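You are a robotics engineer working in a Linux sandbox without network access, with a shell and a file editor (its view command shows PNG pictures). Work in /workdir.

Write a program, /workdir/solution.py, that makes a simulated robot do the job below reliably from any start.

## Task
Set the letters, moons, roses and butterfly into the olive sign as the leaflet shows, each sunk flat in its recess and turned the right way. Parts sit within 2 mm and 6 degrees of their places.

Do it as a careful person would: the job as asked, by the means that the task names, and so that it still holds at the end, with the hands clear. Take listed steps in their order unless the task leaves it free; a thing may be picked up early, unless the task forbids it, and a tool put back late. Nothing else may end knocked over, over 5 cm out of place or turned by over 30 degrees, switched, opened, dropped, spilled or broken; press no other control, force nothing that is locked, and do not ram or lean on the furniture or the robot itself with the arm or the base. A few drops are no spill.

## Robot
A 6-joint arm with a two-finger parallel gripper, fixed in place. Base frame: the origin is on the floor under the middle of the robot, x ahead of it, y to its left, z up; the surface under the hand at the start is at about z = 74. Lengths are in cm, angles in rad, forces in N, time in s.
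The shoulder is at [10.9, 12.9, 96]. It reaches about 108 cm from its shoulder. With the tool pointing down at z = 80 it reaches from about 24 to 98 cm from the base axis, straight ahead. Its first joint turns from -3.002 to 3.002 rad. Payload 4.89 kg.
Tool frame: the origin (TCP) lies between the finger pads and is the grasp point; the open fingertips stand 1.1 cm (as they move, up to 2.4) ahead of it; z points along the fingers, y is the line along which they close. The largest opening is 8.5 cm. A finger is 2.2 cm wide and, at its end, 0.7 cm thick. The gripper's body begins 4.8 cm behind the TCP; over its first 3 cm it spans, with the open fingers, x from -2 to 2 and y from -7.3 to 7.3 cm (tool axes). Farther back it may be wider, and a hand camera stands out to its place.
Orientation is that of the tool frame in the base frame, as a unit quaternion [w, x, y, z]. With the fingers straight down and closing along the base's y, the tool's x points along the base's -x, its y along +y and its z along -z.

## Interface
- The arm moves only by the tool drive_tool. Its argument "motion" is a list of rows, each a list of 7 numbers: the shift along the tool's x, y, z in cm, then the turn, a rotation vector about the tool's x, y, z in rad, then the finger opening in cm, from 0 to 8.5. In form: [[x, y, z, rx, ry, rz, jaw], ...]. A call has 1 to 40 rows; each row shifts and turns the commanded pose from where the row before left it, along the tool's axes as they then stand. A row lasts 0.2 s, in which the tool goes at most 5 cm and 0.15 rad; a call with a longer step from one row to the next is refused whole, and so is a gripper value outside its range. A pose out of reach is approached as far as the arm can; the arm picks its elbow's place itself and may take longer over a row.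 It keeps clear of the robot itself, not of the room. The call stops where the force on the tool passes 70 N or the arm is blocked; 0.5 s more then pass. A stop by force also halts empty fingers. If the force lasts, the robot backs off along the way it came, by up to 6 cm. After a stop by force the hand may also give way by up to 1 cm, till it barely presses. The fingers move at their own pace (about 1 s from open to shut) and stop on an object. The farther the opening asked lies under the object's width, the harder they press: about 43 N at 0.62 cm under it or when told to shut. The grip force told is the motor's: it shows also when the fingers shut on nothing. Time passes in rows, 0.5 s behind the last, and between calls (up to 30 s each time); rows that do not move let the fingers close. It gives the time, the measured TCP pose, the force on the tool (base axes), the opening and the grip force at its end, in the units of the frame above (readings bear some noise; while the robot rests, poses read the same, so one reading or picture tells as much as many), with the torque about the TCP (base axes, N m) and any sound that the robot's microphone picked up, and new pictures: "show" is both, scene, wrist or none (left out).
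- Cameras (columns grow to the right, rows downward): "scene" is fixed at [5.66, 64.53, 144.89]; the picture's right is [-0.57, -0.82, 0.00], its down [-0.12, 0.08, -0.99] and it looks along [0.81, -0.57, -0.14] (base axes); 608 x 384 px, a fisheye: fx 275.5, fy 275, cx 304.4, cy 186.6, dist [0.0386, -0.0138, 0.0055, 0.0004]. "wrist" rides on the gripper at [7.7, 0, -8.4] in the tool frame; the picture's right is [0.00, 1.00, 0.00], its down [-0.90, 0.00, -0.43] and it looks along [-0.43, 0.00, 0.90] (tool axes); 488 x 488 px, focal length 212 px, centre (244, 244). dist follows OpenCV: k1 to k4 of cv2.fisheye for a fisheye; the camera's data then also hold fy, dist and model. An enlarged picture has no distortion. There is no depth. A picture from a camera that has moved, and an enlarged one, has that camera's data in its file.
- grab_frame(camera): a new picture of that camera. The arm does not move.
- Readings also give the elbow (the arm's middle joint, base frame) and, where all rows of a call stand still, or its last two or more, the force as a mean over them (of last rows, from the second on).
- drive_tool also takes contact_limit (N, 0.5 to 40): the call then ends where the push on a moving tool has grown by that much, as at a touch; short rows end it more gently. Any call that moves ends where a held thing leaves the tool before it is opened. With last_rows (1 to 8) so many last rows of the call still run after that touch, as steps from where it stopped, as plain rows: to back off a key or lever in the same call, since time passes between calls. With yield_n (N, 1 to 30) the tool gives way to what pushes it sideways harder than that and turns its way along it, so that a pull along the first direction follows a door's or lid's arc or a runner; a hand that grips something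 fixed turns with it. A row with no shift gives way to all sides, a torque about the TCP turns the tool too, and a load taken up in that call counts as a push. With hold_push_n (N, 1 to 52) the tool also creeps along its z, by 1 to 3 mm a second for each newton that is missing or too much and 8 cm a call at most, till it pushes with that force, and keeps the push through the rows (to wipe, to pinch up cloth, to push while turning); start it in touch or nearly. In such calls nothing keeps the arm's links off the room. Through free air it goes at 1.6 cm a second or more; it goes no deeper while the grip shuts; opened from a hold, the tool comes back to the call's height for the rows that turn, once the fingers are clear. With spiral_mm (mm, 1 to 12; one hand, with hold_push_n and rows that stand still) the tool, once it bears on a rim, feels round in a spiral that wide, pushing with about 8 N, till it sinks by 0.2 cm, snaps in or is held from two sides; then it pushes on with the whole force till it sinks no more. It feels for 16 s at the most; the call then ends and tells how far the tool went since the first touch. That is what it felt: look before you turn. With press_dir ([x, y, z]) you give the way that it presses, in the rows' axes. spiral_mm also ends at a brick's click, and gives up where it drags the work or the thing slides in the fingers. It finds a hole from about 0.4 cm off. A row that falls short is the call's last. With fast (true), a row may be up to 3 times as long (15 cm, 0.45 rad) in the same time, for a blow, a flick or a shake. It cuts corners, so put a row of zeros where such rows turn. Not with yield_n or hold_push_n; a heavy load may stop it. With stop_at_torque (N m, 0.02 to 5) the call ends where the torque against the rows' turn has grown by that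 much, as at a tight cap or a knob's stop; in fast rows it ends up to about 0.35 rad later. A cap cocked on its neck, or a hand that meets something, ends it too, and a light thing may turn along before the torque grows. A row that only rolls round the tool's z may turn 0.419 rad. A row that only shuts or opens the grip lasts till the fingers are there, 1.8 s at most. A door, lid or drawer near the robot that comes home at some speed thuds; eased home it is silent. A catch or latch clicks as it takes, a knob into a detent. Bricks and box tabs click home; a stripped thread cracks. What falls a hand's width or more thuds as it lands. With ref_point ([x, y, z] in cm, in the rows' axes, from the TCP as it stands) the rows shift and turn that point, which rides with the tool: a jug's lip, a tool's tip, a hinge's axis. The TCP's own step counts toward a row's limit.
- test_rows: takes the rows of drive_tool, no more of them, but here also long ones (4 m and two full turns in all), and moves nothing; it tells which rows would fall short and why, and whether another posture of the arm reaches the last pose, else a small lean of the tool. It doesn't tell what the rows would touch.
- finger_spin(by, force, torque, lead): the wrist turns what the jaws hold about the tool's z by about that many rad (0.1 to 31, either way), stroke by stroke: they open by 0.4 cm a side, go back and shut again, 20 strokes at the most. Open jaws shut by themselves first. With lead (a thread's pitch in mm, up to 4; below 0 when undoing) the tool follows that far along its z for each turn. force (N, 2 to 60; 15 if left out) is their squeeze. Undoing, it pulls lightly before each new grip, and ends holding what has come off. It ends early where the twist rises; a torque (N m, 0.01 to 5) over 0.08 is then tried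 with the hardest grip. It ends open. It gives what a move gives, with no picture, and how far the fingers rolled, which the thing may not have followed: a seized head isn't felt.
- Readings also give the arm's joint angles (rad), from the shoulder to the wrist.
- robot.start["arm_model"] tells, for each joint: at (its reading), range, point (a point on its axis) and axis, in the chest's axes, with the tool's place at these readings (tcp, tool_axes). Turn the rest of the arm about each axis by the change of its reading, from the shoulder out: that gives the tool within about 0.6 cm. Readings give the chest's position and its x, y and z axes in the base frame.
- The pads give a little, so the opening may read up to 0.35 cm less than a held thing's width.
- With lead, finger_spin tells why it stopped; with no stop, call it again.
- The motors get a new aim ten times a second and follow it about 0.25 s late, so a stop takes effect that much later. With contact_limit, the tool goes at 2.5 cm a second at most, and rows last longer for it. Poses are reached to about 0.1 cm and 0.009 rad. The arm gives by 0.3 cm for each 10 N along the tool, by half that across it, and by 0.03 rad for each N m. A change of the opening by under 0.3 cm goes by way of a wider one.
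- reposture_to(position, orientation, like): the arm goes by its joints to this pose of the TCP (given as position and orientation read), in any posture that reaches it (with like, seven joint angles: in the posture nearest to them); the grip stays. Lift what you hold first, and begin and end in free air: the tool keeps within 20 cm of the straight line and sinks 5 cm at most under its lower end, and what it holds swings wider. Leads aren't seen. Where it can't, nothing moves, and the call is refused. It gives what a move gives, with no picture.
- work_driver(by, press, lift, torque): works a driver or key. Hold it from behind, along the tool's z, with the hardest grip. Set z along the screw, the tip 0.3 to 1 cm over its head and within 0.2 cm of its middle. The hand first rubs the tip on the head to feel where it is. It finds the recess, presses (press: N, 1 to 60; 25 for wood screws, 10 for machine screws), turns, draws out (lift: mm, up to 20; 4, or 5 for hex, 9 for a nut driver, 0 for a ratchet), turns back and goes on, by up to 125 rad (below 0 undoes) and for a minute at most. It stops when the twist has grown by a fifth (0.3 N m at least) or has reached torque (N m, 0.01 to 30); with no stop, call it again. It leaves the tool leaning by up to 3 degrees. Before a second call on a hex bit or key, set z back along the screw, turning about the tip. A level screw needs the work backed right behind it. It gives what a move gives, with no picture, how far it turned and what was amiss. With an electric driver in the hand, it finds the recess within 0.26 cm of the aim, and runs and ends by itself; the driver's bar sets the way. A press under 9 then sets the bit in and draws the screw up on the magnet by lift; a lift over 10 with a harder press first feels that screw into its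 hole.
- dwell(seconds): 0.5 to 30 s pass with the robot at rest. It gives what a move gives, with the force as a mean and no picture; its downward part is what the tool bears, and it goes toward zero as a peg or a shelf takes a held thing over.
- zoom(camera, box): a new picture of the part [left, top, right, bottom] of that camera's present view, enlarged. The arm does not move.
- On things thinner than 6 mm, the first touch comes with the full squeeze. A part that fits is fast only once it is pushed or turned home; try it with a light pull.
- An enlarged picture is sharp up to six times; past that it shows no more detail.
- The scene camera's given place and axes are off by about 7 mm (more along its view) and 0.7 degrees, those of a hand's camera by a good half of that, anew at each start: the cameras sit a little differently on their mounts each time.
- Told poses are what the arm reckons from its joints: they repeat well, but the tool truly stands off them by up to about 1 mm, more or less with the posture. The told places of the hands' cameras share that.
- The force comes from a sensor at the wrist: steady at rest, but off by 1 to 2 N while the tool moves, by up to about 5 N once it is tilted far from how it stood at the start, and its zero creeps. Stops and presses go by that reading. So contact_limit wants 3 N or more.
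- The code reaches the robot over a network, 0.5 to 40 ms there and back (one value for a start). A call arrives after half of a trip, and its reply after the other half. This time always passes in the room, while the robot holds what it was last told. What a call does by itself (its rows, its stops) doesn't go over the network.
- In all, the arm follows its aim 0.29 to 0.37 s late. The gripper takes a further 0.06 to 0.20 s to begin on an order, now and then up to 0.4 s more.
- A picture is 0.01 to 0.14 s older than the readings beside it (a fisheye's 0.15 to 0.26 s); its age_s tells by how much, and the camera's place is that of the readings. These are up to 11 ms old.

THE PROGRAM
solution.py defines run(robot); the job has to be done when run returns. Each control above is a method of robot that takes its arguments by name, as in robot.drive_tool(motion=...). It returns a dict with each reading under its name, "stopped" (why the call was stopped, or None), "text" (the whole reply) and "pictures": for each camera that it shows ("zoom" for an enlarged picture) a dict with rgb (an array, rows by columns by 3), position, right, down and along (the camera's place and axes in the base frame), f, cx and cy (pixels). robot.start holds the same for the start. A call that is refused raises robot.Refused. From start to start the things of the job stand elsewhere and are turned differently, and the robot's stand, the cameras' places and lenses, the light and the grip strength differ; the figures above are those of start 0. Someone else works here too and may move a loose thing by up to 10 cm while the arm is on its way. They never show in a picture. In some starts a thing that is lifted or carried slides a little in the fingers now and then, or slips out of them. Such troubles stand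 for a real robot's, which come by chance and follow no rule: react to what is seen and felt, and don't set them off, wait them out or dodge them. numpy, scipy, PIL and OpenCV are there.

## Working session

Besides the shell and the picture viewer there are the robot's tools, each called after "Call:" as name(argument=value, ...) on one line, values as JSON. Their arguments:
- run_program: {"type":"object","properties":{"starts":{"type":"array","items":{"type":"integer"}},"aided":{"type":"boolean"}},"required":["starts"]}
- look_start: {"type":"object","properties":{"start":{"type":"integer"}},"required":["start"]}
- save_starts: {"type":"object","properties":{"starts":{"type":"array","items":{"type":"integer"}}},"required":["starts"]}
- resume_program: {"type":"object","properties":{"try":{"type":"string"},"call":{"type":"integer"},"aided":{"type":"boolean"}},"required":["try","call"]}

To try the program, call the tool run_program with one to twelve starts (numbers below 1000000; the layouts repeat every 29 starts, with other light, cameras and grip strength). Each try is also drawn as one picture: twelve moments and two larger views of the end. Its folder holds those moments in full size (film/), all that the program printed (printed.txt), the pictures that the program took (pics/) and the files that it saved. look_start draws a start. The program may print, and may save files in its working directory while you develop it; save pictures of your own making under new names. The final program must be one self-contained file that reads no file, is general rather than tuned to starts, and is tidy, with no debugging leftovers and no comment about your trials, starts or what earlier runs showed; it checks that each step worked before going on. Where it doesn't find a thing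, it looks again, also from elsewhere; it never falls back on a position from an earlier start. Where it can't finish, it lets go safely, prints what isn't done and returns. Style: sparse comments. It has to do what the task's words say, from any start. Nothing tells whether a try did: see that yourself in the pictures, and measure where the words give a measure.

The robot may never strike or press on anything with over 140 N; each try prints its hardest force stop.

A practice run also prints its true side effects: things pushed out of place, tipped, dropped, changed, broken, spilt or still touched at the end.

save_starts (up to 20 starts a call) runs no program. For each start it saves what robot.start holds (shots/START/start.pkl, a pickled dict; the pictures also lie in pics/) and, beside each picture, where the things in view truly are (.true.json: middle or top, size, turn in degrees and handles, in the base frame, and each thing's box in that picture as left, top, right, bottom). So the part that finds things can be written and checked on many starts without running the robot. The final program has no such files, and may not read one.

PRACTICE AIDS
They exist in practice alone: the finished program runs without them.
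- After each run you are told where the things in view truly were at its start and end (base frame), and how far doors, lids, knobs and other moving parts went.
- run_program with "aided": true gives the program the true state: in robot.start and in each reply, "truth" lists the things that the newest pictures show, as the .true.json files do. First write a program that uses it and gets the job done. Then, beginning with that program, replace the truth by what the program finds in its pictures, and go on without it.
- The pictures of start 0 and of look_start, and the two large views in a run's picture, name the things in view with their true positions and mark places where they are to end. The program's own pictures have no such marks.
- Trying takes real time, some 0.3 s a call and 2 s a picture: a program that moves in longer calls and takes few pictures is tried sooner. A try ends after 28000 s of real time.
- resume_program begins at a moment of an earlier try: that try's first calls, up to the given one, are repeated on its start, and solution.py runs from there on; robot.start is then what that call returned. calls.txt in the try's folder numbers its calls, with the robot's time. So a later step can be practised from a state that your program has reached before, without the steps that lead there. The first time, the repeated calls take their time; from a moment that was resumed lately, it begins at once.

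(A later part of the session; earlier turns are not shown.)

```bash
cd /workdir; md5sum solution.py dev/final_v1.py; ls runs | grep 022; ls runs/022_start786353 runs/022_start786353/pics | head -80; wc -l solution.py
```

```text
6670410572fa2ebf7a21bd9dcd9b0837  solution.py
6670410572fa2ebf7a21bd9dcd9b0837  dev/final_v1.py
022_start108907
022_start164975
022_start200004
022_start238273
022_start298616
022_start316363
022_start327102
022_start58606
022_start591809
022_start757352
022_start765636
022_start786353
runs/022_start786353:
calls.txt
film
film.png
pics
printed.txt
solution.py

runs/022_start786353/pics:
000_scene.json
000_scene.png
000_wrist.json
000_wrist.png
002_wrist.json
002_wrist.png
005_zoom.json
005_zoom.png
007_zoom.json
007_zoom.png
010_zoom.json
010_zoom.png
012_zoom.json
012_zoom.png
020_zoom.json
020_zoom.png
023_zoom.json
023_zoom.png
026_zoom.json
026_zoom.png
029_zoom.json
029_zoom.png
032_zoom.json
032_zoom.png
034_zoom.json
034_zoom.png
037_zoom.json
037_zoom.png
039_zoom.json
039_zoom.png
042_zoom.json
042_zoom.png
045_zoom.json
045_zoom.png
052_zoom.json
052_zoom.png
059_zoom.json
059_zoom.png
061_zoom.json
061_zoom.png
068_zoom.json
068_zoom.png
075_zoom.json
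075_zoom.png
077_zoom.json
077_zoom.png
084_zoom.json
084_zoom.png
087_zoom.json
087_zoom.png
092_zoom.json
092_zoom.png
100_zoom.json
100_zoom.png
102_zoom.json
102_zoom.png
108_zoom.json
108_zoom.png
115_zoom.json
115_zoom.png
117_zoom.json
117_zoom.png
119_zoom.json
119_zoom.png
122_zoom.json
122_zoom.png
129_zoom.json
129_zoom.png
136_zoom.json
136_zoom.png
138_zoom.json
1772 solution.py
```

```bash
cd /workdir; cat solution.py | sed -n 1,620p
```

```text
"""Sets the butterfly, roses, letters and moons into the olive sign, in the leaflet's order.

Lengths are in cm. Poses are 4 x 4 matrices in the bench frame: its origin lies on the sign's face
at the middle moon, x runs the way the text reads, y toward the leaflet and z up.
"""
import contextlib
import copy
from collections import Counter, namedtuple

import cv2
import numpy as np
from scipy.spatial.transform import Rotation

TABLE, MAT, FLOOR = -2.5, -1.4, -0.4
SIGN_HEIGHT = 76.5
UP = np.array([0.0, 0.0, 1.0])
DOWN = np.diag([-1.0, 1.0, -1.0])
DEG = np.pi / 180


def unit(v):
    return v / (np.linalg.norm(v, axis=-1, keepdims=True) + 1e-12)


def rot(vector):
    vector = np.asarray(vector, float)
    return Rotation.from_rotvec(vector.reshape(-1, 3)).as_matrix().reshape(vector.shape + (3,))


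def rot_z(angle):
    return rot(np.multiply.outer(angle, UP))


def rotvec(R):
    return Rotation.from_matrix(R).as_rotvec()


def pose(p=(0, 0, 0), R=np.eye(3)):
    p = np.asarray(p, float)
    T = np.zeros(np.broadcast_shapes(p.shape[:-1], R.shape[:-2]) + (4, 4))
    T[..., :3, :3], T[..., :3, 3], T[..., 3, 3] = R, p, 1
    return T


def inv(T):
    R = np.swapaxes(T[..., :3, :3], -1, -2)
    return pose(-(R @ T[..., :3, 3:])[..., 0], R)


def apply(T, points):
    return points @ np.swapaxes(T[..., :3, :3], -1, -2) + T[..., None, :3, 3]


def shifted(T, by):
    return pose(T[..., :3, 3] + by, T[..., :3, :3])


def backed(T, by):
    return shifted(T, -by * T[..., :3, 2])


def nudged(T, step):
    """T moved by step[:3] and turned about its own origin by step[3:]."""
    return pose(T[:3, 3] + step[..., :3], rot(step[..., 3:]) @ T[:3, :3])


def wrap(angle, period=2 * np.pi):
    return (angle + period / 2) % period - period / 2


def tilt(T):
    return np.arccos(np.clip(T[..., 2, 2], -1, 1))


def turn_onto(a, b):
    """Rotation vector of the least turn that takes direction a to direction b."""
    axis = np.cross(a, b)
    return unit(axis) * np.arctan2(np.linalg.norm(axis, axis=-1), np.sum(a * b, -1))[..., None]


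def grid(*axes):
    return np.stack(np.meshgrid(*axes, indexing="ij"), -1).reshape(-1, len(axes)).astype(float)


def circle(radius, n, start=0.0):
    a = start + np.arange(n) * 2 * np.pi / n
    return radius * np.c_[np.cos(a), np.sin(a)]


def rectangle(x0, x1, y0, y1):
    return np.array([(x0, y0), (x1, y0), (x1, y1), (x0, y1)], float)


def at_height(xy, z):
    xy = np.asarray(xy, float)
    return np.concatenate([xy, np.full(xy.shape[:-1] + (1,), z)], -1)


def along_outline(corners, spacing, inset=0.0):
    """Points on a closed counter-clockwise outline, with their outward normals."""
    points, normals = [], []
    for a, b in zip(corners, np.roll(corners, -1, 0)):
        length, d = np.linalg.norm(b - a), unit(b - a)
        n = max(1, int(round(length / spacing)))
        for s in inset + (np.arange(n) + 0.5) / n * (length - 2 * inset):
            points.append(a + s * d)
            normals.append((d[1], -d[0]))
    return np.array(points), np.array(normals)


def prism(corners, low, high):
    """A convex solid as rows [normal, offset]: normal . p + offset is negative inside."""
    points, normals = along_outline(corners, np.inf)
    sides = np.c_[at_height(normals, 0), -np.sum(points * normals, 1)]
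    return np.vstack([sides, [0, 0, 1, -high], [0, 0, -1, low]])


def distance(solid, points):
    flat = points.reshape(-1, 3)
    return (solid[:, :3] @ flat.T + solid[:, 3:]).max(0).reshape(points.shape[:-1])


def least_squares(misfit, spread, scale, centre=0.0, rounds=4):
    """Robust Gauss-Newton fit; misfit maps rows of parameters to rows of residuals.

    The parameters are held near centre by a prior with the standard deviations in spread.
    """
    spread = np.asarray(spread, float)
    x = np.zeros(len(spread))
    for _ in range(rounds):
        r = misfit(x + np.vstack([0 * x, 1e-4 * np.eye(len(x))]))
        J = (r[1:] - r[0]) / 1e-4
        w = 1 / (scale ** 2 + r[0] ** 2)
        x = x - np.linalg.solve((J * w) @ J.T + np.diag(spread ** -2),
                                (J * w) @ r[0] + (x - centre) / spread ** 2)
    return x


# ---------------------------------------------------------------- the bench

HALF_SIGN = np.array([(13.6, -8.0), (13.6, 7.6), (11.8, 9.6), (7.4, 12.1), (0.0, 14.9)])
SIGN = np.vstack([HALF_SIGN, HALF_SIGN[-2::-1] * (-1, 1)])
BASKET = np.array([(36.2, -11.5), (38.2, -13.5), (65, -13.5), (65, 10.6), (38.2, 10.6), (36.2, 8.6)])
CLOTH = rectangle(40, 62, -11, 9)
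SHIRT = rectangle(36.8, 57, 14, 36)
LEAFLET = rectangle(-21.2, 21.2, 21, 41)
WORKTOP = prism(rectangle(-65, 65, -41, 40), -9, 9)
MAT_OUTLINE = rectangle(-33.05, 33.05, -13.3, 18.85)


def mirrored(corners):
    return corners[::-1] * (-1, 1)


GROUND = [np.array([[0, 0, 1, -TABLE]]), prism(MAT_OUTLINE, -9, MAT), prism(SIGN, -9, 0),
          prism(rectangle(-14.9, 14.9, 0.5, 6.3), -9, -0.4), prism(rectangle(-2.7, 2.7, -9.3, 16.1), -9, -0.4)]
FURNITURE = [prism(BASKET, -9, 3.6), prism(mirrored(BASKET), -9, 3.6), prism(SHIRT, -9, 1),
             prism(CLOTH, -9, 6), prism(mirrored(CLOTH), -9, 6),
             prism(LEAFLET, -9, TABLE + 0.5),
             np.vstack([prism(LEAFLET, -9, 24.5), [0, -0.857, 0.515, 19.1], [0, 0.857, -0.515, -20.5]]),
             prism(rectangle(-200, 200, 41, 99), -99, 200), prism(rectangle(67, 99, -200, 200), -99, 200),
             prism(rectangle(-200, 200, 17, 99), 52, 200)]
SCREENS = [*FURNITURE[:2], prism(SIGN, -9, -0.3)]


def nearest(solids, points):
    return np.min([distance(s, points) for s in solids], 0) if solids else np.full(points.shape[:-1], 99.0)


def onto_ground(point, eye, height, margin=0.3):
    """Slides a point along the line of sight till it is that high over the sign, the mat or the table."""
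    for level, outline in ((0, GROUND[2][:-2]), (MAT, GROUND[1][:-2]), (TABLE, None)):
        slid = eye + (point - eye) * (level + height - eye[2]) / (point[2] - eye[2])
        if outline is None or distance(outline, slid) < margin:
            return slid


def ground_level(point, margin=0.3):
    return onto_ground(point, point + 99 * UP, 0, margin)[2]


# ---------------------------------------------------------------- the arm

def fingertip(gap):
    """How far the fingertips stand ahead of the TCP."""
    return np.interp(gap, [0, 1.3, 2.6, 3.6, 4.5, 6, 8.5], [2.4, 2.42, 2.38, 2.3, 2.18, 1.89, 1.09])


def finger_points(gap):
    side = grid(np.linspace(-1.1, 1.1, 7), gap / 2 + np.array([0, 0.75]),
                fingertip(gap) - np.array([0, 0.45, 0.9, 1.4, 1.9]))
    return np.vstack([side, side * (1, -1, 1)])


def hand_balls(gap):
    """Rows [x, y, z, radius] that cover the hand behind its fingertips."""
    h, tip = gap / 2, fingertip(gap)
    swing = 0.7 - np.arcsin((h - 0.55) / 5.75)
    knee = np.array([0, 3.06 + 3.17 * np.cos(swing - 0.12), -8.37 + 3.17 * np.sin(swing - 0.12), 0.95])
    quarter = [(0.6, h + 0.7, tip - 2.5, 0.75), (0.6, h + 0.7, tip - 3.5, 0.85), (0.7, h + 0.8, tip - 4.6, 0.9),
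               *np.linspace((0.6, h + 2.2, tip - 4.9, 1.0), knee + (0.3, 0, 0, 0), 4),
               *np.linspace((1.2, h + 0.8, tip - 5.3, 0.9), (1.2, 1.3, -7.6, 0.9), 3),
               (0.6, 3, -8.4, 1.5), (1.3, 1.3, -11, 2.5)]
    sides = np.vstack([np.multiply(quarter, (x, y, 1, 1)) for x, y in grid((1, -1), (1, -1))])
    return np.vstack([sides, (0, 0, -6.2, 1.9), (8.2, 0, -9.4, 2.3), (5.2, 0, -11.6, 1.6), (-4.4, 0, -9.3, 1.9),
                      (-4.4, 0, -11.3, 1.9), (0, 0, -14.5, 4.3), (0, 0, -18.3, 4.8)])


def tool_axes(yaw, lean):
    return rot(lean) @ rot_z(yaw) @ DOWN


class Arm:
    def __init__(self, robot):
        self.robot = robot
        self.bench = pose((0, 0, SIGN_HEIGHT))
        self.reading = robot.start
        self.aim = self.told()
        self.gap = min(8.5, robot.start["finger_gap"])
        model = robot.start["arm_model"]
        at = np.array(model["point"]) + robot.start["chest position"]
        side, fifth = np.array(model["axis"])[[1, 5]]
        centre = at[5] + fifth * (fifth @ (at[6] - at[5]))
        self.shoulder = np.array([*at[0, :2], at[1, 2]])
        self.offset = side @ (centre - at[0])
        self.span = sum(np.linalg.norm(np.cross(side, b - a)) for a, b in ((at[1], at[3]), (at[3], at[4])))
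        self.wrist = np.linalg.norm(centre - at[5])
        self.hand = np.linalg.norm(np.array(model["tcp"]) + robot.start["chest position"] - centre)
        self.roll_limit = model["range"][6][1]

    def told(self):
        w, x, y, z = self.reading["orientation"]
        return pose(self.reading["position"], Rotation.from_quat([x, y, z, w]).as_matrix())

    @property
    def tool(self):
        return inv(self.bench) @ self.told()

    @property
    def goal(self):
        return inv(self.bench) @ self.aim

    @property
    def base(self):
        return apply(inv(self.bench), self.shoulder[None])[0]

    def posture(self, T):
        """Spare reach (negative: out of reach), unwound yaw and link centres for tool poses T."""
        z, base = T[..., :3, 2], self.base
        centre = T[..., :3, 3] - self.hand * z
        d = centre - base
        rho = np.maximum(np.hypot(d[..., 0], d[..., 1]), self.offset + 1e-3)
        ahead = np.arctan2(-base[1], -base[0]) if np.hypot(*base[:2]) > 20 else 0.0
        pan = ahead + wrap(np.arctan2(d[..., 1], d[..., 0]) - ahead) - np.arcsin(self.offset / rho)
        side = np.stack([-np.sin(pan), np.cos(pan), 0 * pan], -1)
        fifth = unit(np.cross(z, side))
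        zero = np.cross(fifth, z)
        roll = np.arctan2(np.sum(np.cross(zero, T[..., :3, 1]) * z, -1), np.sum(zero * T[..., :3, 1], -1))
        knuckle = centre - self.wrist * fifth
        forearm = knuckle - self.offset * side
        outward = np.sum((forearm - base) * np.cross(side, UP), -1)
        spare = np.minimum(self.span - np.linalg.norm(forearm - base, axis=-1), outward - 14)
        spare = np.minimum(spare, 20 * (self.roll_limit - np.abs(roll)))
        return spare, pan - roll, np.stack([centre, knuckle, forearm], -2)

    def room(self, T, gap, others=(), held=None):
        """Least clearance of the fingers and of the rest of the arm at tool poses T."""
        balls = hand_balls(gap)
        centres = np.concatenate([apply(T, balls[:, :3]), self.posture(T)[2]], -2)
        bulk = nearest([*GROUND, *FURNITURE, *others], centres) - np.r_[balls[:, 3], 6.2, 6.2, 6.2]
        tips = apply(T, finger_points(gap) if held is None else np.vstack([finger_points(gap), held]))
        return (nearest(GROUND, tips).min(-1), nearest([*FURNITURE, *others], tips).min(-1), bulk.min(-1))

    def line(self, a, b, step=4.6):
        """Poses from a to b that keep the last joint within its range."""
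        ends = []
        for T in (a, b):
            lean = turn_onto(-UP, T[:3, 2])
            R, near = rot(-lean) @ T[:3, :3] @ DOWN, self.posture(T)[1]
            ends.append(np.r_[T[:3, 3], near + wrap(np.arctan2(R[1, 0], R[0, 0]) - near), lean])
        d = ends[1] - ends[0]
        n = int(max(np.linalg.norm(d[:3]) / step, (abs(d[3]) + np.linalg.norm(d[4:])) / 0.14)) + 1
        s = ends[0] + np.outer(np.arange(1, n + 1) / n, d)
        return pose(s[:, :3], tool_axes(s[:, 3], s[:, 4:]))

    def path(self, stops, step=4.6):
        stops = [self.goal, *stops]
        return np.concatenate([self.line(a, b, step) for a, b in zip(stops, stops[1:])])

    def follow(self, path, gap=None, rest=2, **options):
        """Drives through the poses; returns why it stopped early, or None.

        The fingers narrow to gap before the hand moves, and widen to it afterwards.
        """
        gap = self.gap if gap is None else float(np.clip(gap, 0, 8.5))
        path = np.concatenate([*[self.goal[None]] * (gap < self.gap), path])
        gaps = np.r_[np.full(len(path), min(gap, self.gap)), np.full(rest, gap)]
        path, self.gap = self.bench @ np.concatenate([path, *[path[-1:]] * rest]), gap
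        for first in range(0, len(path), 40):
            piece = path[first:first + 40]
            steps = inv(np.concatenate([self.aim[None], piece[:-1]])) @ piece
            rows = np.c_[steps[:, :3, 3], rotvec(steps[:, :3, :3]), gaps[first:first + 40]]
            self.reading = self.robot.drive_tool(motion=rows.round(6).tolist(), **options)
            before, self.aim = self.aim, piece[-1]
            error = inv(self.aim) @ self.told()
            askew = np.linalg.norm(rotvec(error[:3, :3])) > 1.2 * DEG
            if self.reading["stopped"] and "contact_limit" in options and not askew:
                way = unit(self.aim[:3, 3] - before[:3, 3])
                self.aim = shifted(self.aim, way * (way @ (self.told() - self.aim)[:3, 3]))
            elif self.reading["stopped"] or askew:
                self.aim = self.told()
            elif rest and np.linalg.norm(error[:3, 3]) > 0.15 and np.linalg.norm(self.reading["force"]) < 2.5:
                self.aim = pose(self.reading["position"], self.aim[:3, :3])
            if self.reading["stopped"]:
                return self.reading["stopped"]
        return None

    def move(self, *stops, gap=None, step=4.6, **options):
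        return self.follow(self.path(stops, step), gap, **options)

    def grip(self, gap):
        self.move(self.goal, gap=gap, rest=1)
        return self.reading["finger_gap"]

    def route(self, goal, gap, others=(), held=None):
        """Stops of a clear way to goal, or None."""
        start = self.goal

        def way_out(T, back, pull, height):
            T = backed(T, back)
            p = T[:3, 3] + pull * unit(at_height(self.base[:2] - T[:2, 3], 0))
            return [T] * bool(back) + [pose([p[0], p[1], max(p[2], height)], T[:3, :3])]

        ways = [[goal]]
        for back, pull, height in grid((0, 12), (0, 8, 16), (6, 9, 13, 20)):
            out, back_in = way_out(start, back, pull, height), way_out(goal, back, pull, height)[::-1]
            turn = [pose((0, -8, height + 3), T[:3, :3]) for T in (start, goal)]
            ways += [out + back_in + [goal], out + turn + back_in + [goal]]
        gap = min(gap, self.reading["finger_gap"])
        at_ends = np.min(self.room(np.array([start, goal]), gap, others, held), 1) - 0.1
        spare, tight = min(0.3, self.posture(start)[0] - 0.1), None
        for stops in ways:
            T = np.concatenate([self.line(a, b, 1.2) for a, b in zip([start, *stops], stops)])
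            if self.posture(T)[0].min() > spare:
                room = np.min(self.room(T, gap, others, held), 1)
                if (room > np.minimum(at_ends, (1.5, 1.2, 1.2))).all():
                    return stops
                if tight is None and (room > np.minimum(at_ends, (1.0, 0.7, 0.6))).all():
                    tight = stops
        return tight


# ---------------------------------------------------------------- pictures

TINTS = np.array([(0.33, 1, 0.5), (0.34, 0, -1), (0.33, -1, 0.5)], np.float32)


class View:
    """A picture of the hand's camera, placed in the bench frame."""

    def __init__(self, picture, bench, correction, white=0.0):
        axes = np.stack([picture["right"], picture["down"], picture["along"]], 1)
        self.told = pose(picture["position"], Rotation.from_matrix(axes).as_matrix())
        self.pose = inv(bench) @ self.told @ correction
        self.f = picture["f"]
        self.centre = np.array([picture["cx"], picture["cy"]]) - 0.5
        self.rgb = picture["rgb"]
        self.size = np.array(self.rgb.shape[1::-1])
        self.blur = max(0.8, self.f / 800)
        self.log = np.log(cv2.GaussianBlur(np.float32(self.rgb), (0, 0), self.blur) + 8)
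        self.white = white
        self.clear = np.ones(self.rgb.shape[:2], np.float32)

    @property
    def eye(self):
        return self.pose[:3, 3]

    def project(self, points, camera=None):
        q = apply(inv(self.pose if camera is None else camera), points)
        return q[..., :2] / np.maximum(q[..., 2:], 0.1) * self.f + self.centre

    def cast(self, pixels, z):
        rays = at_height((np.asarray(pixels) - self.centre) / self.f, 1) @ self.pose[:3, :3].T
        return self.eye + rays * (z - self.eye[2]) / np.minimum(rays[..., 2:], -1e-3)

    def scale(self, point):
        """Pixels to the cm at that point."""
        return self.f / ((point - self.eye) @ self.pose[:3, 2])

    def inside(self, pixels, border=0):
        within = ((pixels >= border) & (pixels <= self.size - 1 - border)).all(-1)
        return within & (sample(self.clear, pixels) > 0.5)

    def shows(self, part):
        return self.inside(self.project(apply(part.pose, part.shape.skin))).all()

    def hide(self, points):
        cv2.fillConvexPoly(self.clear, cv2.convexHull(np.int32(np.clip(self.project(points), -5000, 5000))), 0)

    def tint(self, pixels):
        """Brightness, red over blue, and magenta over green; the mat has no tint."""
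        return (sample(self.log, pixels) - self.white) @ TINTS


def sample(image, pixels):
    flat = np.clip(pixels, -9, 9999).astype(np.float32).reshape(-1, 2)
    rows = np.zeros((len(flat) // 512 + 1, 512, 2), np.float32)
    rows.reshape(-1, 2)[:len(flat)] = flat
    values = cv2.remap(image, rows, None, cv2.INTER_LINEAR, borderMode=cv2.BORDER_REPLICATE)
    return values.reshape(-1, *image.shape[2:])[:len(flat)].reshape(pixels.shape[:-1] + image.shape[2:])


def find_edges(view, points, tangents, reach, strength):
    """Searches across edges whose inside lies to the left of their tangents, seen from the camera.

    strength rates every step of a profile of pixels that runs outward. Returns the edges' pixels,
    their normals and their strengths.
    """
    at = view.project(points)
    along = unit(view.project(points + 0.01 * tangents) - at)
    normals = np.c_[-along[:, 1], along[:, 0]]
    half = max(3, int(np.ceil(reach * view.scale(points.mean(0)))))
    steps = np.arange(-half - 4, half + 5)
    pixels = at[:, None] + steps[:, None] * normals[:, None]
    rating = strength(pixels) * view.inside(pixels, 2)
    best = (rating * np.exp(-0.5 * (steps / half) ** 2))[:, 4:-4].argmax(1) + 4
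    rows = np.arange(len(best))
    a, b, c = (rating[rows, best + k] for k in (-1, 0, 1))
    offset = steps[best] + np.clip(0.5 * (a - c) / np.minimum(a - 2 * b + c, -1e-6), -1, 1)
    return at + offset[:, None] * normals, normals, b


def in_sight(view, points, blockers):
    if not (len(blockers) and len(points)):
        return np.ones(len(points), bool)
    rays = points[:, None] + unit(view.eye - points)[:, None] * np.arange(0, 9, 0.25)[:, None]
    return nearest(list(blockers), rays).min(1) > 0.1


def fall(profiles, span=1):
    return np.roll(profiles, span, 1) - np.roll(profiles, -span, 1)


# ---------------------------------------------------------------- the parts

HALF, RELIEF = 0.65, 0.12
OUTLINE, CREASE, MARK = range(3)
FLIP = pose(R=DOWN)


def arc(x, y, a, b, start=0, end=360, turn=0):
    t = np.linspace(start, end, 25) * DEG
    return np.c_[a * np.cos(t), b * np.sin(t)] @ rot_z(turn * DEG)[:2, :2].T + (x, y)


class Shape:
    """A bevelled prism about its middle, with a raised mark on its face."""

    def __init__(self, family, outline, bevel, strokes=(), patches=(), relief=RELIEF):
        self.family, self.outline, self.round = family, outline, len(outline) > 4
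        self.half = np.r_[outline.max(0), HALF]
        self.solid = prism(outline, -HALF, HALF + RELIEF)
        self.rim = along_outline(outline, 0.45, 0 if self.round else 0.2)
        skin = np.vstack([outline, along_outline(outline, 0.25 + self.round)[0]])
        self.skin = np.vstack([at_height(skin * k, z) for k, z in ((1, HALF), (1, 0), (1, -HALF), (0.5, -HALF))])
        mask = np.zeros((401, 401), np.uint8)
        for line in strokes:
            cv2.polylines(mask, [np.int32(np.round(np.array(line) * 100 + 200))], False, 1, 42)
        for patch in patches:
            cv2.fillPoly(mask, [np.int32(np.round(patch * 100 + 200))], 1)
        self.spots = grid(*(np.linspace(-h + 0.2, h - 0.2, 21) for h in self.half[:2]))
        self.spots = self.spots[distance(self.solid[:-2], at_height(self.spots, 0)) < -0.09]
        self.pattern = sample(cv2.GaussianBlur(np.float32(mask), (0, 0), 5), self.spots * 100 + 200)
        self.edges = [*map(np.concatenate, zip(*self.body_edges(bevel), *self.mark_edges(mask, relief)))]

    @staticmethod
    def edge(points, tangents, left, right, length, sort):
        return (*np.broadcast_arrays(points, tangents, left, right),
                np.full(len(points), length), np.full(len(points), sort))

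    def body_edges(self, bevel):
        p, n = (at_height(a, 0) for a in self.rim)
        faces = [-UP, n - UP, n, n + UP, UP]
        rings = [(0.1, -HALF), (0, 0.1 - HALF), (0, HALF - bevel), (bevel, HALF)]
        for (inset, z), lower, upper in zip(rings, faces, faces[1:]):
            yield self.edge(p - inset * n + z * UP, np.cross(UP, n), upper, lower, 0.42, OUTLINE)
        for z in (UP, -UP):
            yield self.edge(p - 0.04 * n + (HALF - 0.04) * z, np.cross(UP, n), z, n, 0.42, CREASE)
        sides = self.solid[:-2, :3]
        for z in (-0.3, 0, 0.3):
            for sort in (OUTLINE,) if self.round else (OUTLINE, CREASE):
                yield self.edge(at_height(self.outline, z), UP, np.roll(sides, 1, 0), sides, 0.35, sort)

    def mark_edges(self, mask, relief):
        slope = np.dstack(np.gradient(cv2.GaussianBlur(np.float32(mask), (0, 0), 4))[::-1])
        for contour in cv2.findContours(mask, cv2.RETR_LIST, cv2.CHAIN_APPROX_NONE)[0]:
            spacing = 12 if self.round else 24
            at = contour[::spacing, 0]
            at = at[sample(mask, at + 10 * unit(sample(slope, at))) > 0]
            p, n = at_height(at / 100 - 2, HALF), at_height(-unit(sample(slope, at)), 0)
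            yield self.edge(p, np.cross(UP, n), n, -UP, spacing / 92, MARK)
            yield self.edge(p + relief * UP, np.cross(UP, n), UP, n, spacing / 92, MARK)

    def seen_edges(self, eye):
        """Which edges show from eye (part's frame), and the sign that puts the part to their left."""
        points, _, left, right, _, sort = self.edges
        sight = unit(eye[..., None, :] - points)
        a, b = np.sum(sight * left, -1), np.sum(sight * right, -1)
        seen = np.where(sort == CREASE, np.minimum(a, b) > 0.2, a * b < 0)
        return seen & ((sort != MARK) | (sight[..., 2] > 0.4)), np.sign(a)


STEM, TOP, BOTTOM = [(-0.65, -0.9), (-0.65, 0.9)], [(-0.65, 0.9), (0.65, 0.9)], [(-0.65, -0.9), (0.65, -0.9)]
LETTERS = {
    "A": [[(-0.65, -0.9), (0, 0.9), (0.65, -0.9)], [(-0.45, -0.36), (0.45, -0.36)]],
    "C": [arc(0.1, 0, 0.75, 0.9, 45, 315)],
    "E": [STEM, TOP, BOTTOM, [(-0.65, 0), (0.39, 0)]],
    "F": [STEM, TOP, [(-0.65, 0), (0.39, 0)]],
    "I": [[(0, -0.9), (0, 0.9)]],
    "N": [STEM + [(0.65, -0.9), (0.65, 0.9)]],
    "O": [arc(0, 0, 0.65, 0.9)],
    "R": [STEM + list(arc(-0.1, 0.41, 0.69, 0.49, 90, -90)) + [(-0.65, -0.08)], [(-0.13, -0.08), (0.65, -0.9)]],
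    "S": [[(0.55, 0.71), (0.17, 0.87), (-0.04, 0.89), (-0.37, 0.74), (-0.58, 0.54), (-0.54, 0.37), (-0.26, 0.1),
           (0.34, -0.16), (0.61, -0.41), (0.62, -0.58), (0.23, -0.85), (-0.12, -0.9), (-0.65, -0.69)]],
    "T": [TOP, [(0, -0.9), (0, 0.9)]],
}
LIT = arc(0, 0, 1.23, 1.23, -90, 90)
MOONS = {"crescent": np.vstack([LIT, arc(0, 0, 0.59, 1.23, 90, -90)]), "half": LIT, "full": arc(0, 0, 1.23, 1.23)}
WINGS = [arc(0.98, 0.55, 0.89, 0.59, turn=38), arc(0.84, -0.665, 0.49, 0.55, turn=-41),
         arc(0, -0.02, 0.2, 0.92), arc(0, -0.1, 0.9, 0.5)]
WINGS += [*map(mirrored, WINGS)]
SHAPES = {"butterfly": Shape("butterfly", rectangle(-2, 2, -1.5, 1.5), 0.08, (), WINGS, 0.06),
          "rose": Shape("rose", circle(1.3, 24), 0.1),
          "tile": Shape("tile", rectangle(-1.3, 1.3, -1.5, 1.5), 0.08),
          "moon": Shape("moon", circle(1.5, 24), 0.1)}
SHAPES |= {kind: Shape("tile", SHAPES["tile"].outline, 0.08, strokes) for kind, strokes in LETTERS.items()}
SHAPES |= {kind: Shape("moon", SHAPES["moon"].outline, 0.1, (), [patch]) for kind, patch in MOONS.items()}


def row(kinds, pitch, y, turns=(0,) * 6):
    return [(kind, pose(((i - (len(kinds) - 1) / 2) * pitch, y, FLOOR + HALF), rot_z(turn * DEG)))
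            for i, (kind, turn) in enumerate(zip(kinds, turns))]


PLACES = (row(["butterfly"], 0, 10.2) + row(["rose"] * 2, 10.8, 9.6) + row("FAERIE", 3.9, 5)
          + row(["crescent", "half", "full", "half", "crescent"], 4.8, 0, (0, 0, 0, 180, 180)) + row("TONICS", 3.9, -5))
UNDIRECTED, REVERSIBLE = ("full", "rose"), ("I", "N", "O")
RECESSES = [prism(SHAPES[kind].outline + place[:2, 3], -9, 9) for kind, place in PLACES]


# ---------------------------------------------------------------- the sign

def spot_sign(view):
    """Best match of the sign's pattern in a picture: its score and its pose."""
    green, yellow = view.log[..., 1] - view.log[..., 0], view.log[..., 1] - view.log[..., 2]
    light = view.log.max(2)
    warm = (light > np.median(light)) & (yellow - green > np.percentile(yellow - green, 60))
    olive = np.minimum(green - np.median(green[warm]) - 0.13, yellow - np.median(yellow[warm]) + 0.15)
    olive = np.clip(olive * 15, -1, 1).astype(np.float32)
    olive[(olive < 0) & (light < np.median(light[warm]) - 0.9)] = 0
    cell, n = 0.4, 91
    corner = view.cast((244, 200), 0)[:2] - 60
    ground = at_height(corner + cell * grid(range(300), range(300))[:, ::-1], 0)
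    pixels = view.project(ground)
    plan = (sample(olive, pixels) * view.inside(pixels)).reshape(300, 300)
    xy = at_height(cell * (grid(range(n), range(n))[:, ::-1] - n // 2), 0)
    edge = distance(prism(SIGN, -9, 9), xy)
    hollow = nearest(RECESSES, xy) < 0
    pattern = np.select([hollow, edge < 0, edge < 1.5], [-2, 1, -0.6]).reshape(n, n).astype(np.float32)
    best = (-1, None)
    for angle in range(0, 360, 3):
        turned = cv2.warpAffine(pattern, cv2.getRotationMatrix2D((n // 2, n // 2), -angle, 1), (n, n))
        _, score, _, where = cv2.minMaxLoc(cv2.matchTemplate(plan, turned, cv2.TM_CCORR))
        if score / np.abs(pattern).sum() > best[0]:
            centre = corner + cell * (np.array(where) + n // 2)
            best = score / np.abs(pattern).sum(), pose(at_height(centre, 0), rot_z(angle * DEG))
    return best


def recess_rims(indices):
    """Points on the borders of these recesses, and their outward normals."""
    rims = [(SHAPES[kind].rim[0] + place[:2, 3], SHAPES[kind].rim[1]) for kind, place in (PLACES[i] for i in indices)]
    return [at_height(np.vstack(column), 0) for column in zip(*rims)]


def rough_sign(view):
    """The pose near the origin at which the recesses cover what is wood and not paint in a picture."""
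    points, normals = recess_rims(range(len(PLACES)))
    redness, sign = view.log[..., 0] - view.log[..., 1], np.eye(4)
    for step, count in ((0.5, 9), (0.15, 4)):
        span = step * np.arange(-count, count + 1)
        x, y, turn = grid(span, span, span[::2] / 40).T
        tries = sign @ pose(np.c_[x, y, 0 * x], rot_z(turn))
        inner, outer = (view.project(apply(tries, (points + side * normals)[::2] - 0.2 * UP)) for side in (-0.4, 0.4))
        contrast = np.tanh(10 * (sample(redness, inner) - sample(redness, outer))) * view.inside(inner)
        sign = tries[contrast.sum(1).argmax()]
    return sign


def recess_edges(view, reach, indices, sign, blockers=()):
    """Matches the borders of the empty recesses' floors: their points, pixels and normals."""
    points, normals = recess_rims(indices)
    points, normals = apply(sign, points), normals @ sign[:3, :3].T
    sight = view.eye - points
    slope = -np.sum(sight * normals, 1) / sight[:, 2]
    # The floor is bounded by its own border, by the wall's top or by the chamfer's top.
    borders = np.array([(0.01, FLOOR), (0.035, -0.1), (0.135, 0.0)])
    out, z = borders[(borders[:, 0] + np.outer(slope, borders[:, 1] - FLOOR)).argmin(1)].T
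    points = points + out[:, None] * normals + z[:, None] * UP
    keep = view.inside(view.project(points), 8) & in_sight(view, points, blockers)
    if not keep.any():
        return np.zeros((0, 3)), np.zeros((0, 2)), np.zeros((0, 2))

    def strength(pixels):
        log = sample(view.log, pixels)
        return fall(log[..., 0]) * (fall(log[..., 0] - log[..., 1], 3) > 0.03)

    pixels, across, rating = find_edges(view, points[keep], np.cross(UP, normals[keep]), reach, strength)
    good = rating > 0.08
    return points[keep][good], pixels[good], across[good]
```

View /workdir/runs/022_start786353/film.png

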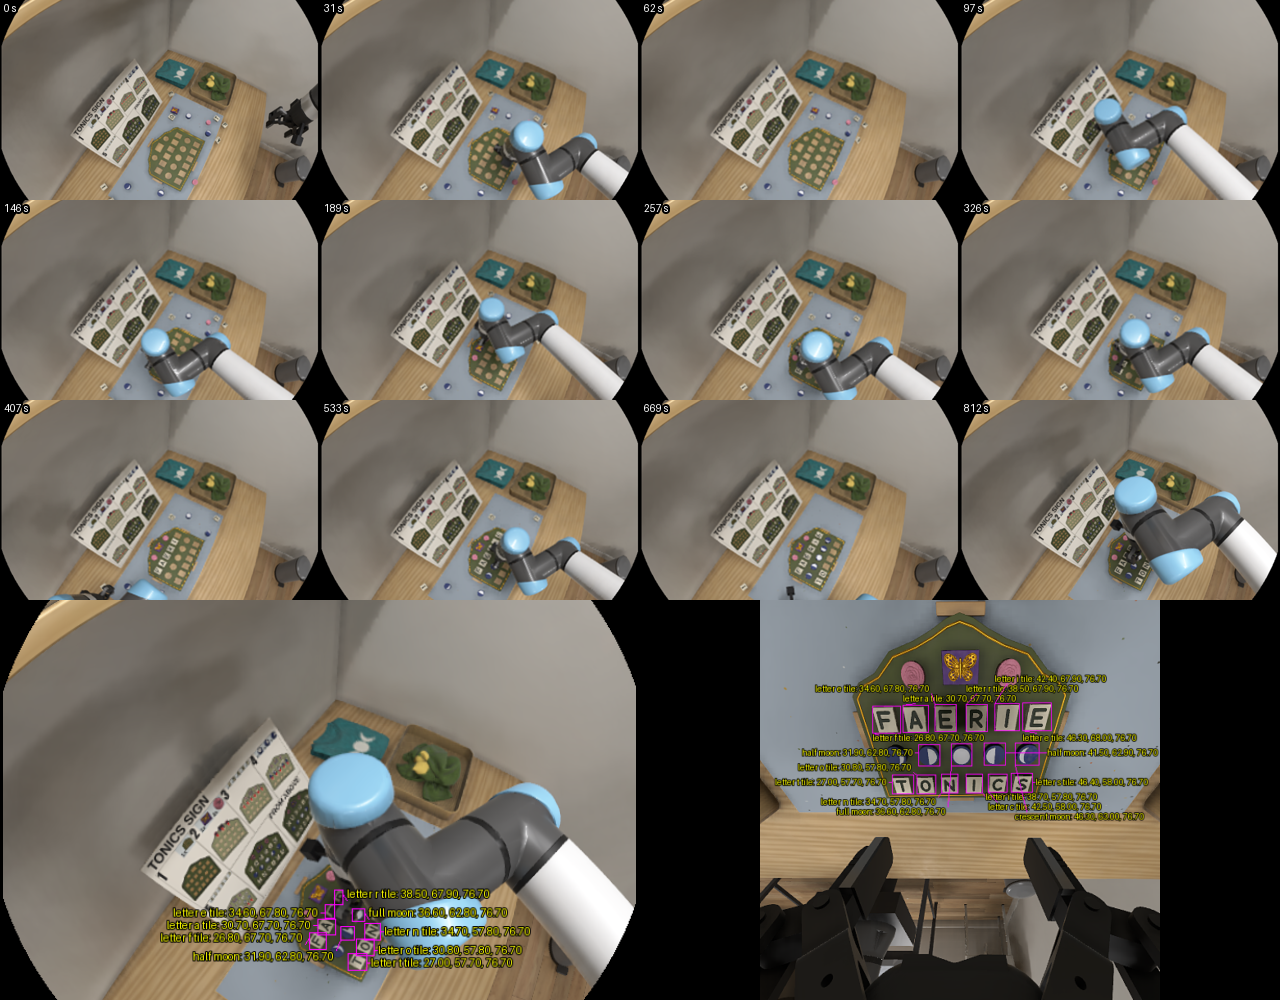

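```bash
cd /workdir; for d in runs/022_*; do echo $d $(ls $d/pics | grep png | tail -4) ; done; tail -12 runs/022_start786353/calls.txt | cut -c1-220; ls runs/022_start786353/film
```

```text
runs/022_start108907 454_zoom.png 456_zoom.png 458_zoom.png 460_zoom.png
runs/022_start164975 363_zoom.png 366_zoom.png 368_zoom.png 370_zoom.png
runs/022_start200004 424_zoom.png 427_zoom.png 429_zoom.png 431_zoom.png
runs/022_start238273 430_zoom.png 431_zoom.png 433_zoom.png 435_zoom.png
runs/022_start298616 435_zoom.png 437_zoom.png 439_zoom.png 441_zoom.png
runs/022_start316363 444_zoom.png 445_zoom.png 447_zoom.png 449_zoom.png
runs/022_start327102 418_zoom.png 420_zoom.png 422_zoom.png 424_zoom.png
runs/022_start58606 393_zoom.png 395_zoom.png 397_zoom.png 399_zoom.png
runs/022_start591809 383_zoom.png 385_zoom.png 387_zoom.png 389_zoom.png
runs/022_start757352 476_zoom.png 478_zoom.png 480_zoom.png 482_zoom.png
runs/022_start765636 379_zoom.png 381_zoom.png 383_zoom.png 385_zoom.png
runs/022_start786353 394_zoom.png 395_zoom.png 396_zoom.png 397_zoom.png
341 810.4 s drive_tool
342 810.4 s zoom
343 810.5 s zoom
344 810.5 s zoom
345 810.5 s zoom
346 810.5 s zoom
347 812.1 s drive_tool
348 812.1 s zoom
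349 812.2 s zoom
350 812.2 s zoom
351 812.2 s zoom
352 812.2 s zoom
00_0s.png
01_31s.png
02_62s.png
03_97s.png
04_146s.png
05_189s.png
06_257s.png
07_326s.png
08_407s.png
09_533s.png
10_669s.png
11_812s.png
```

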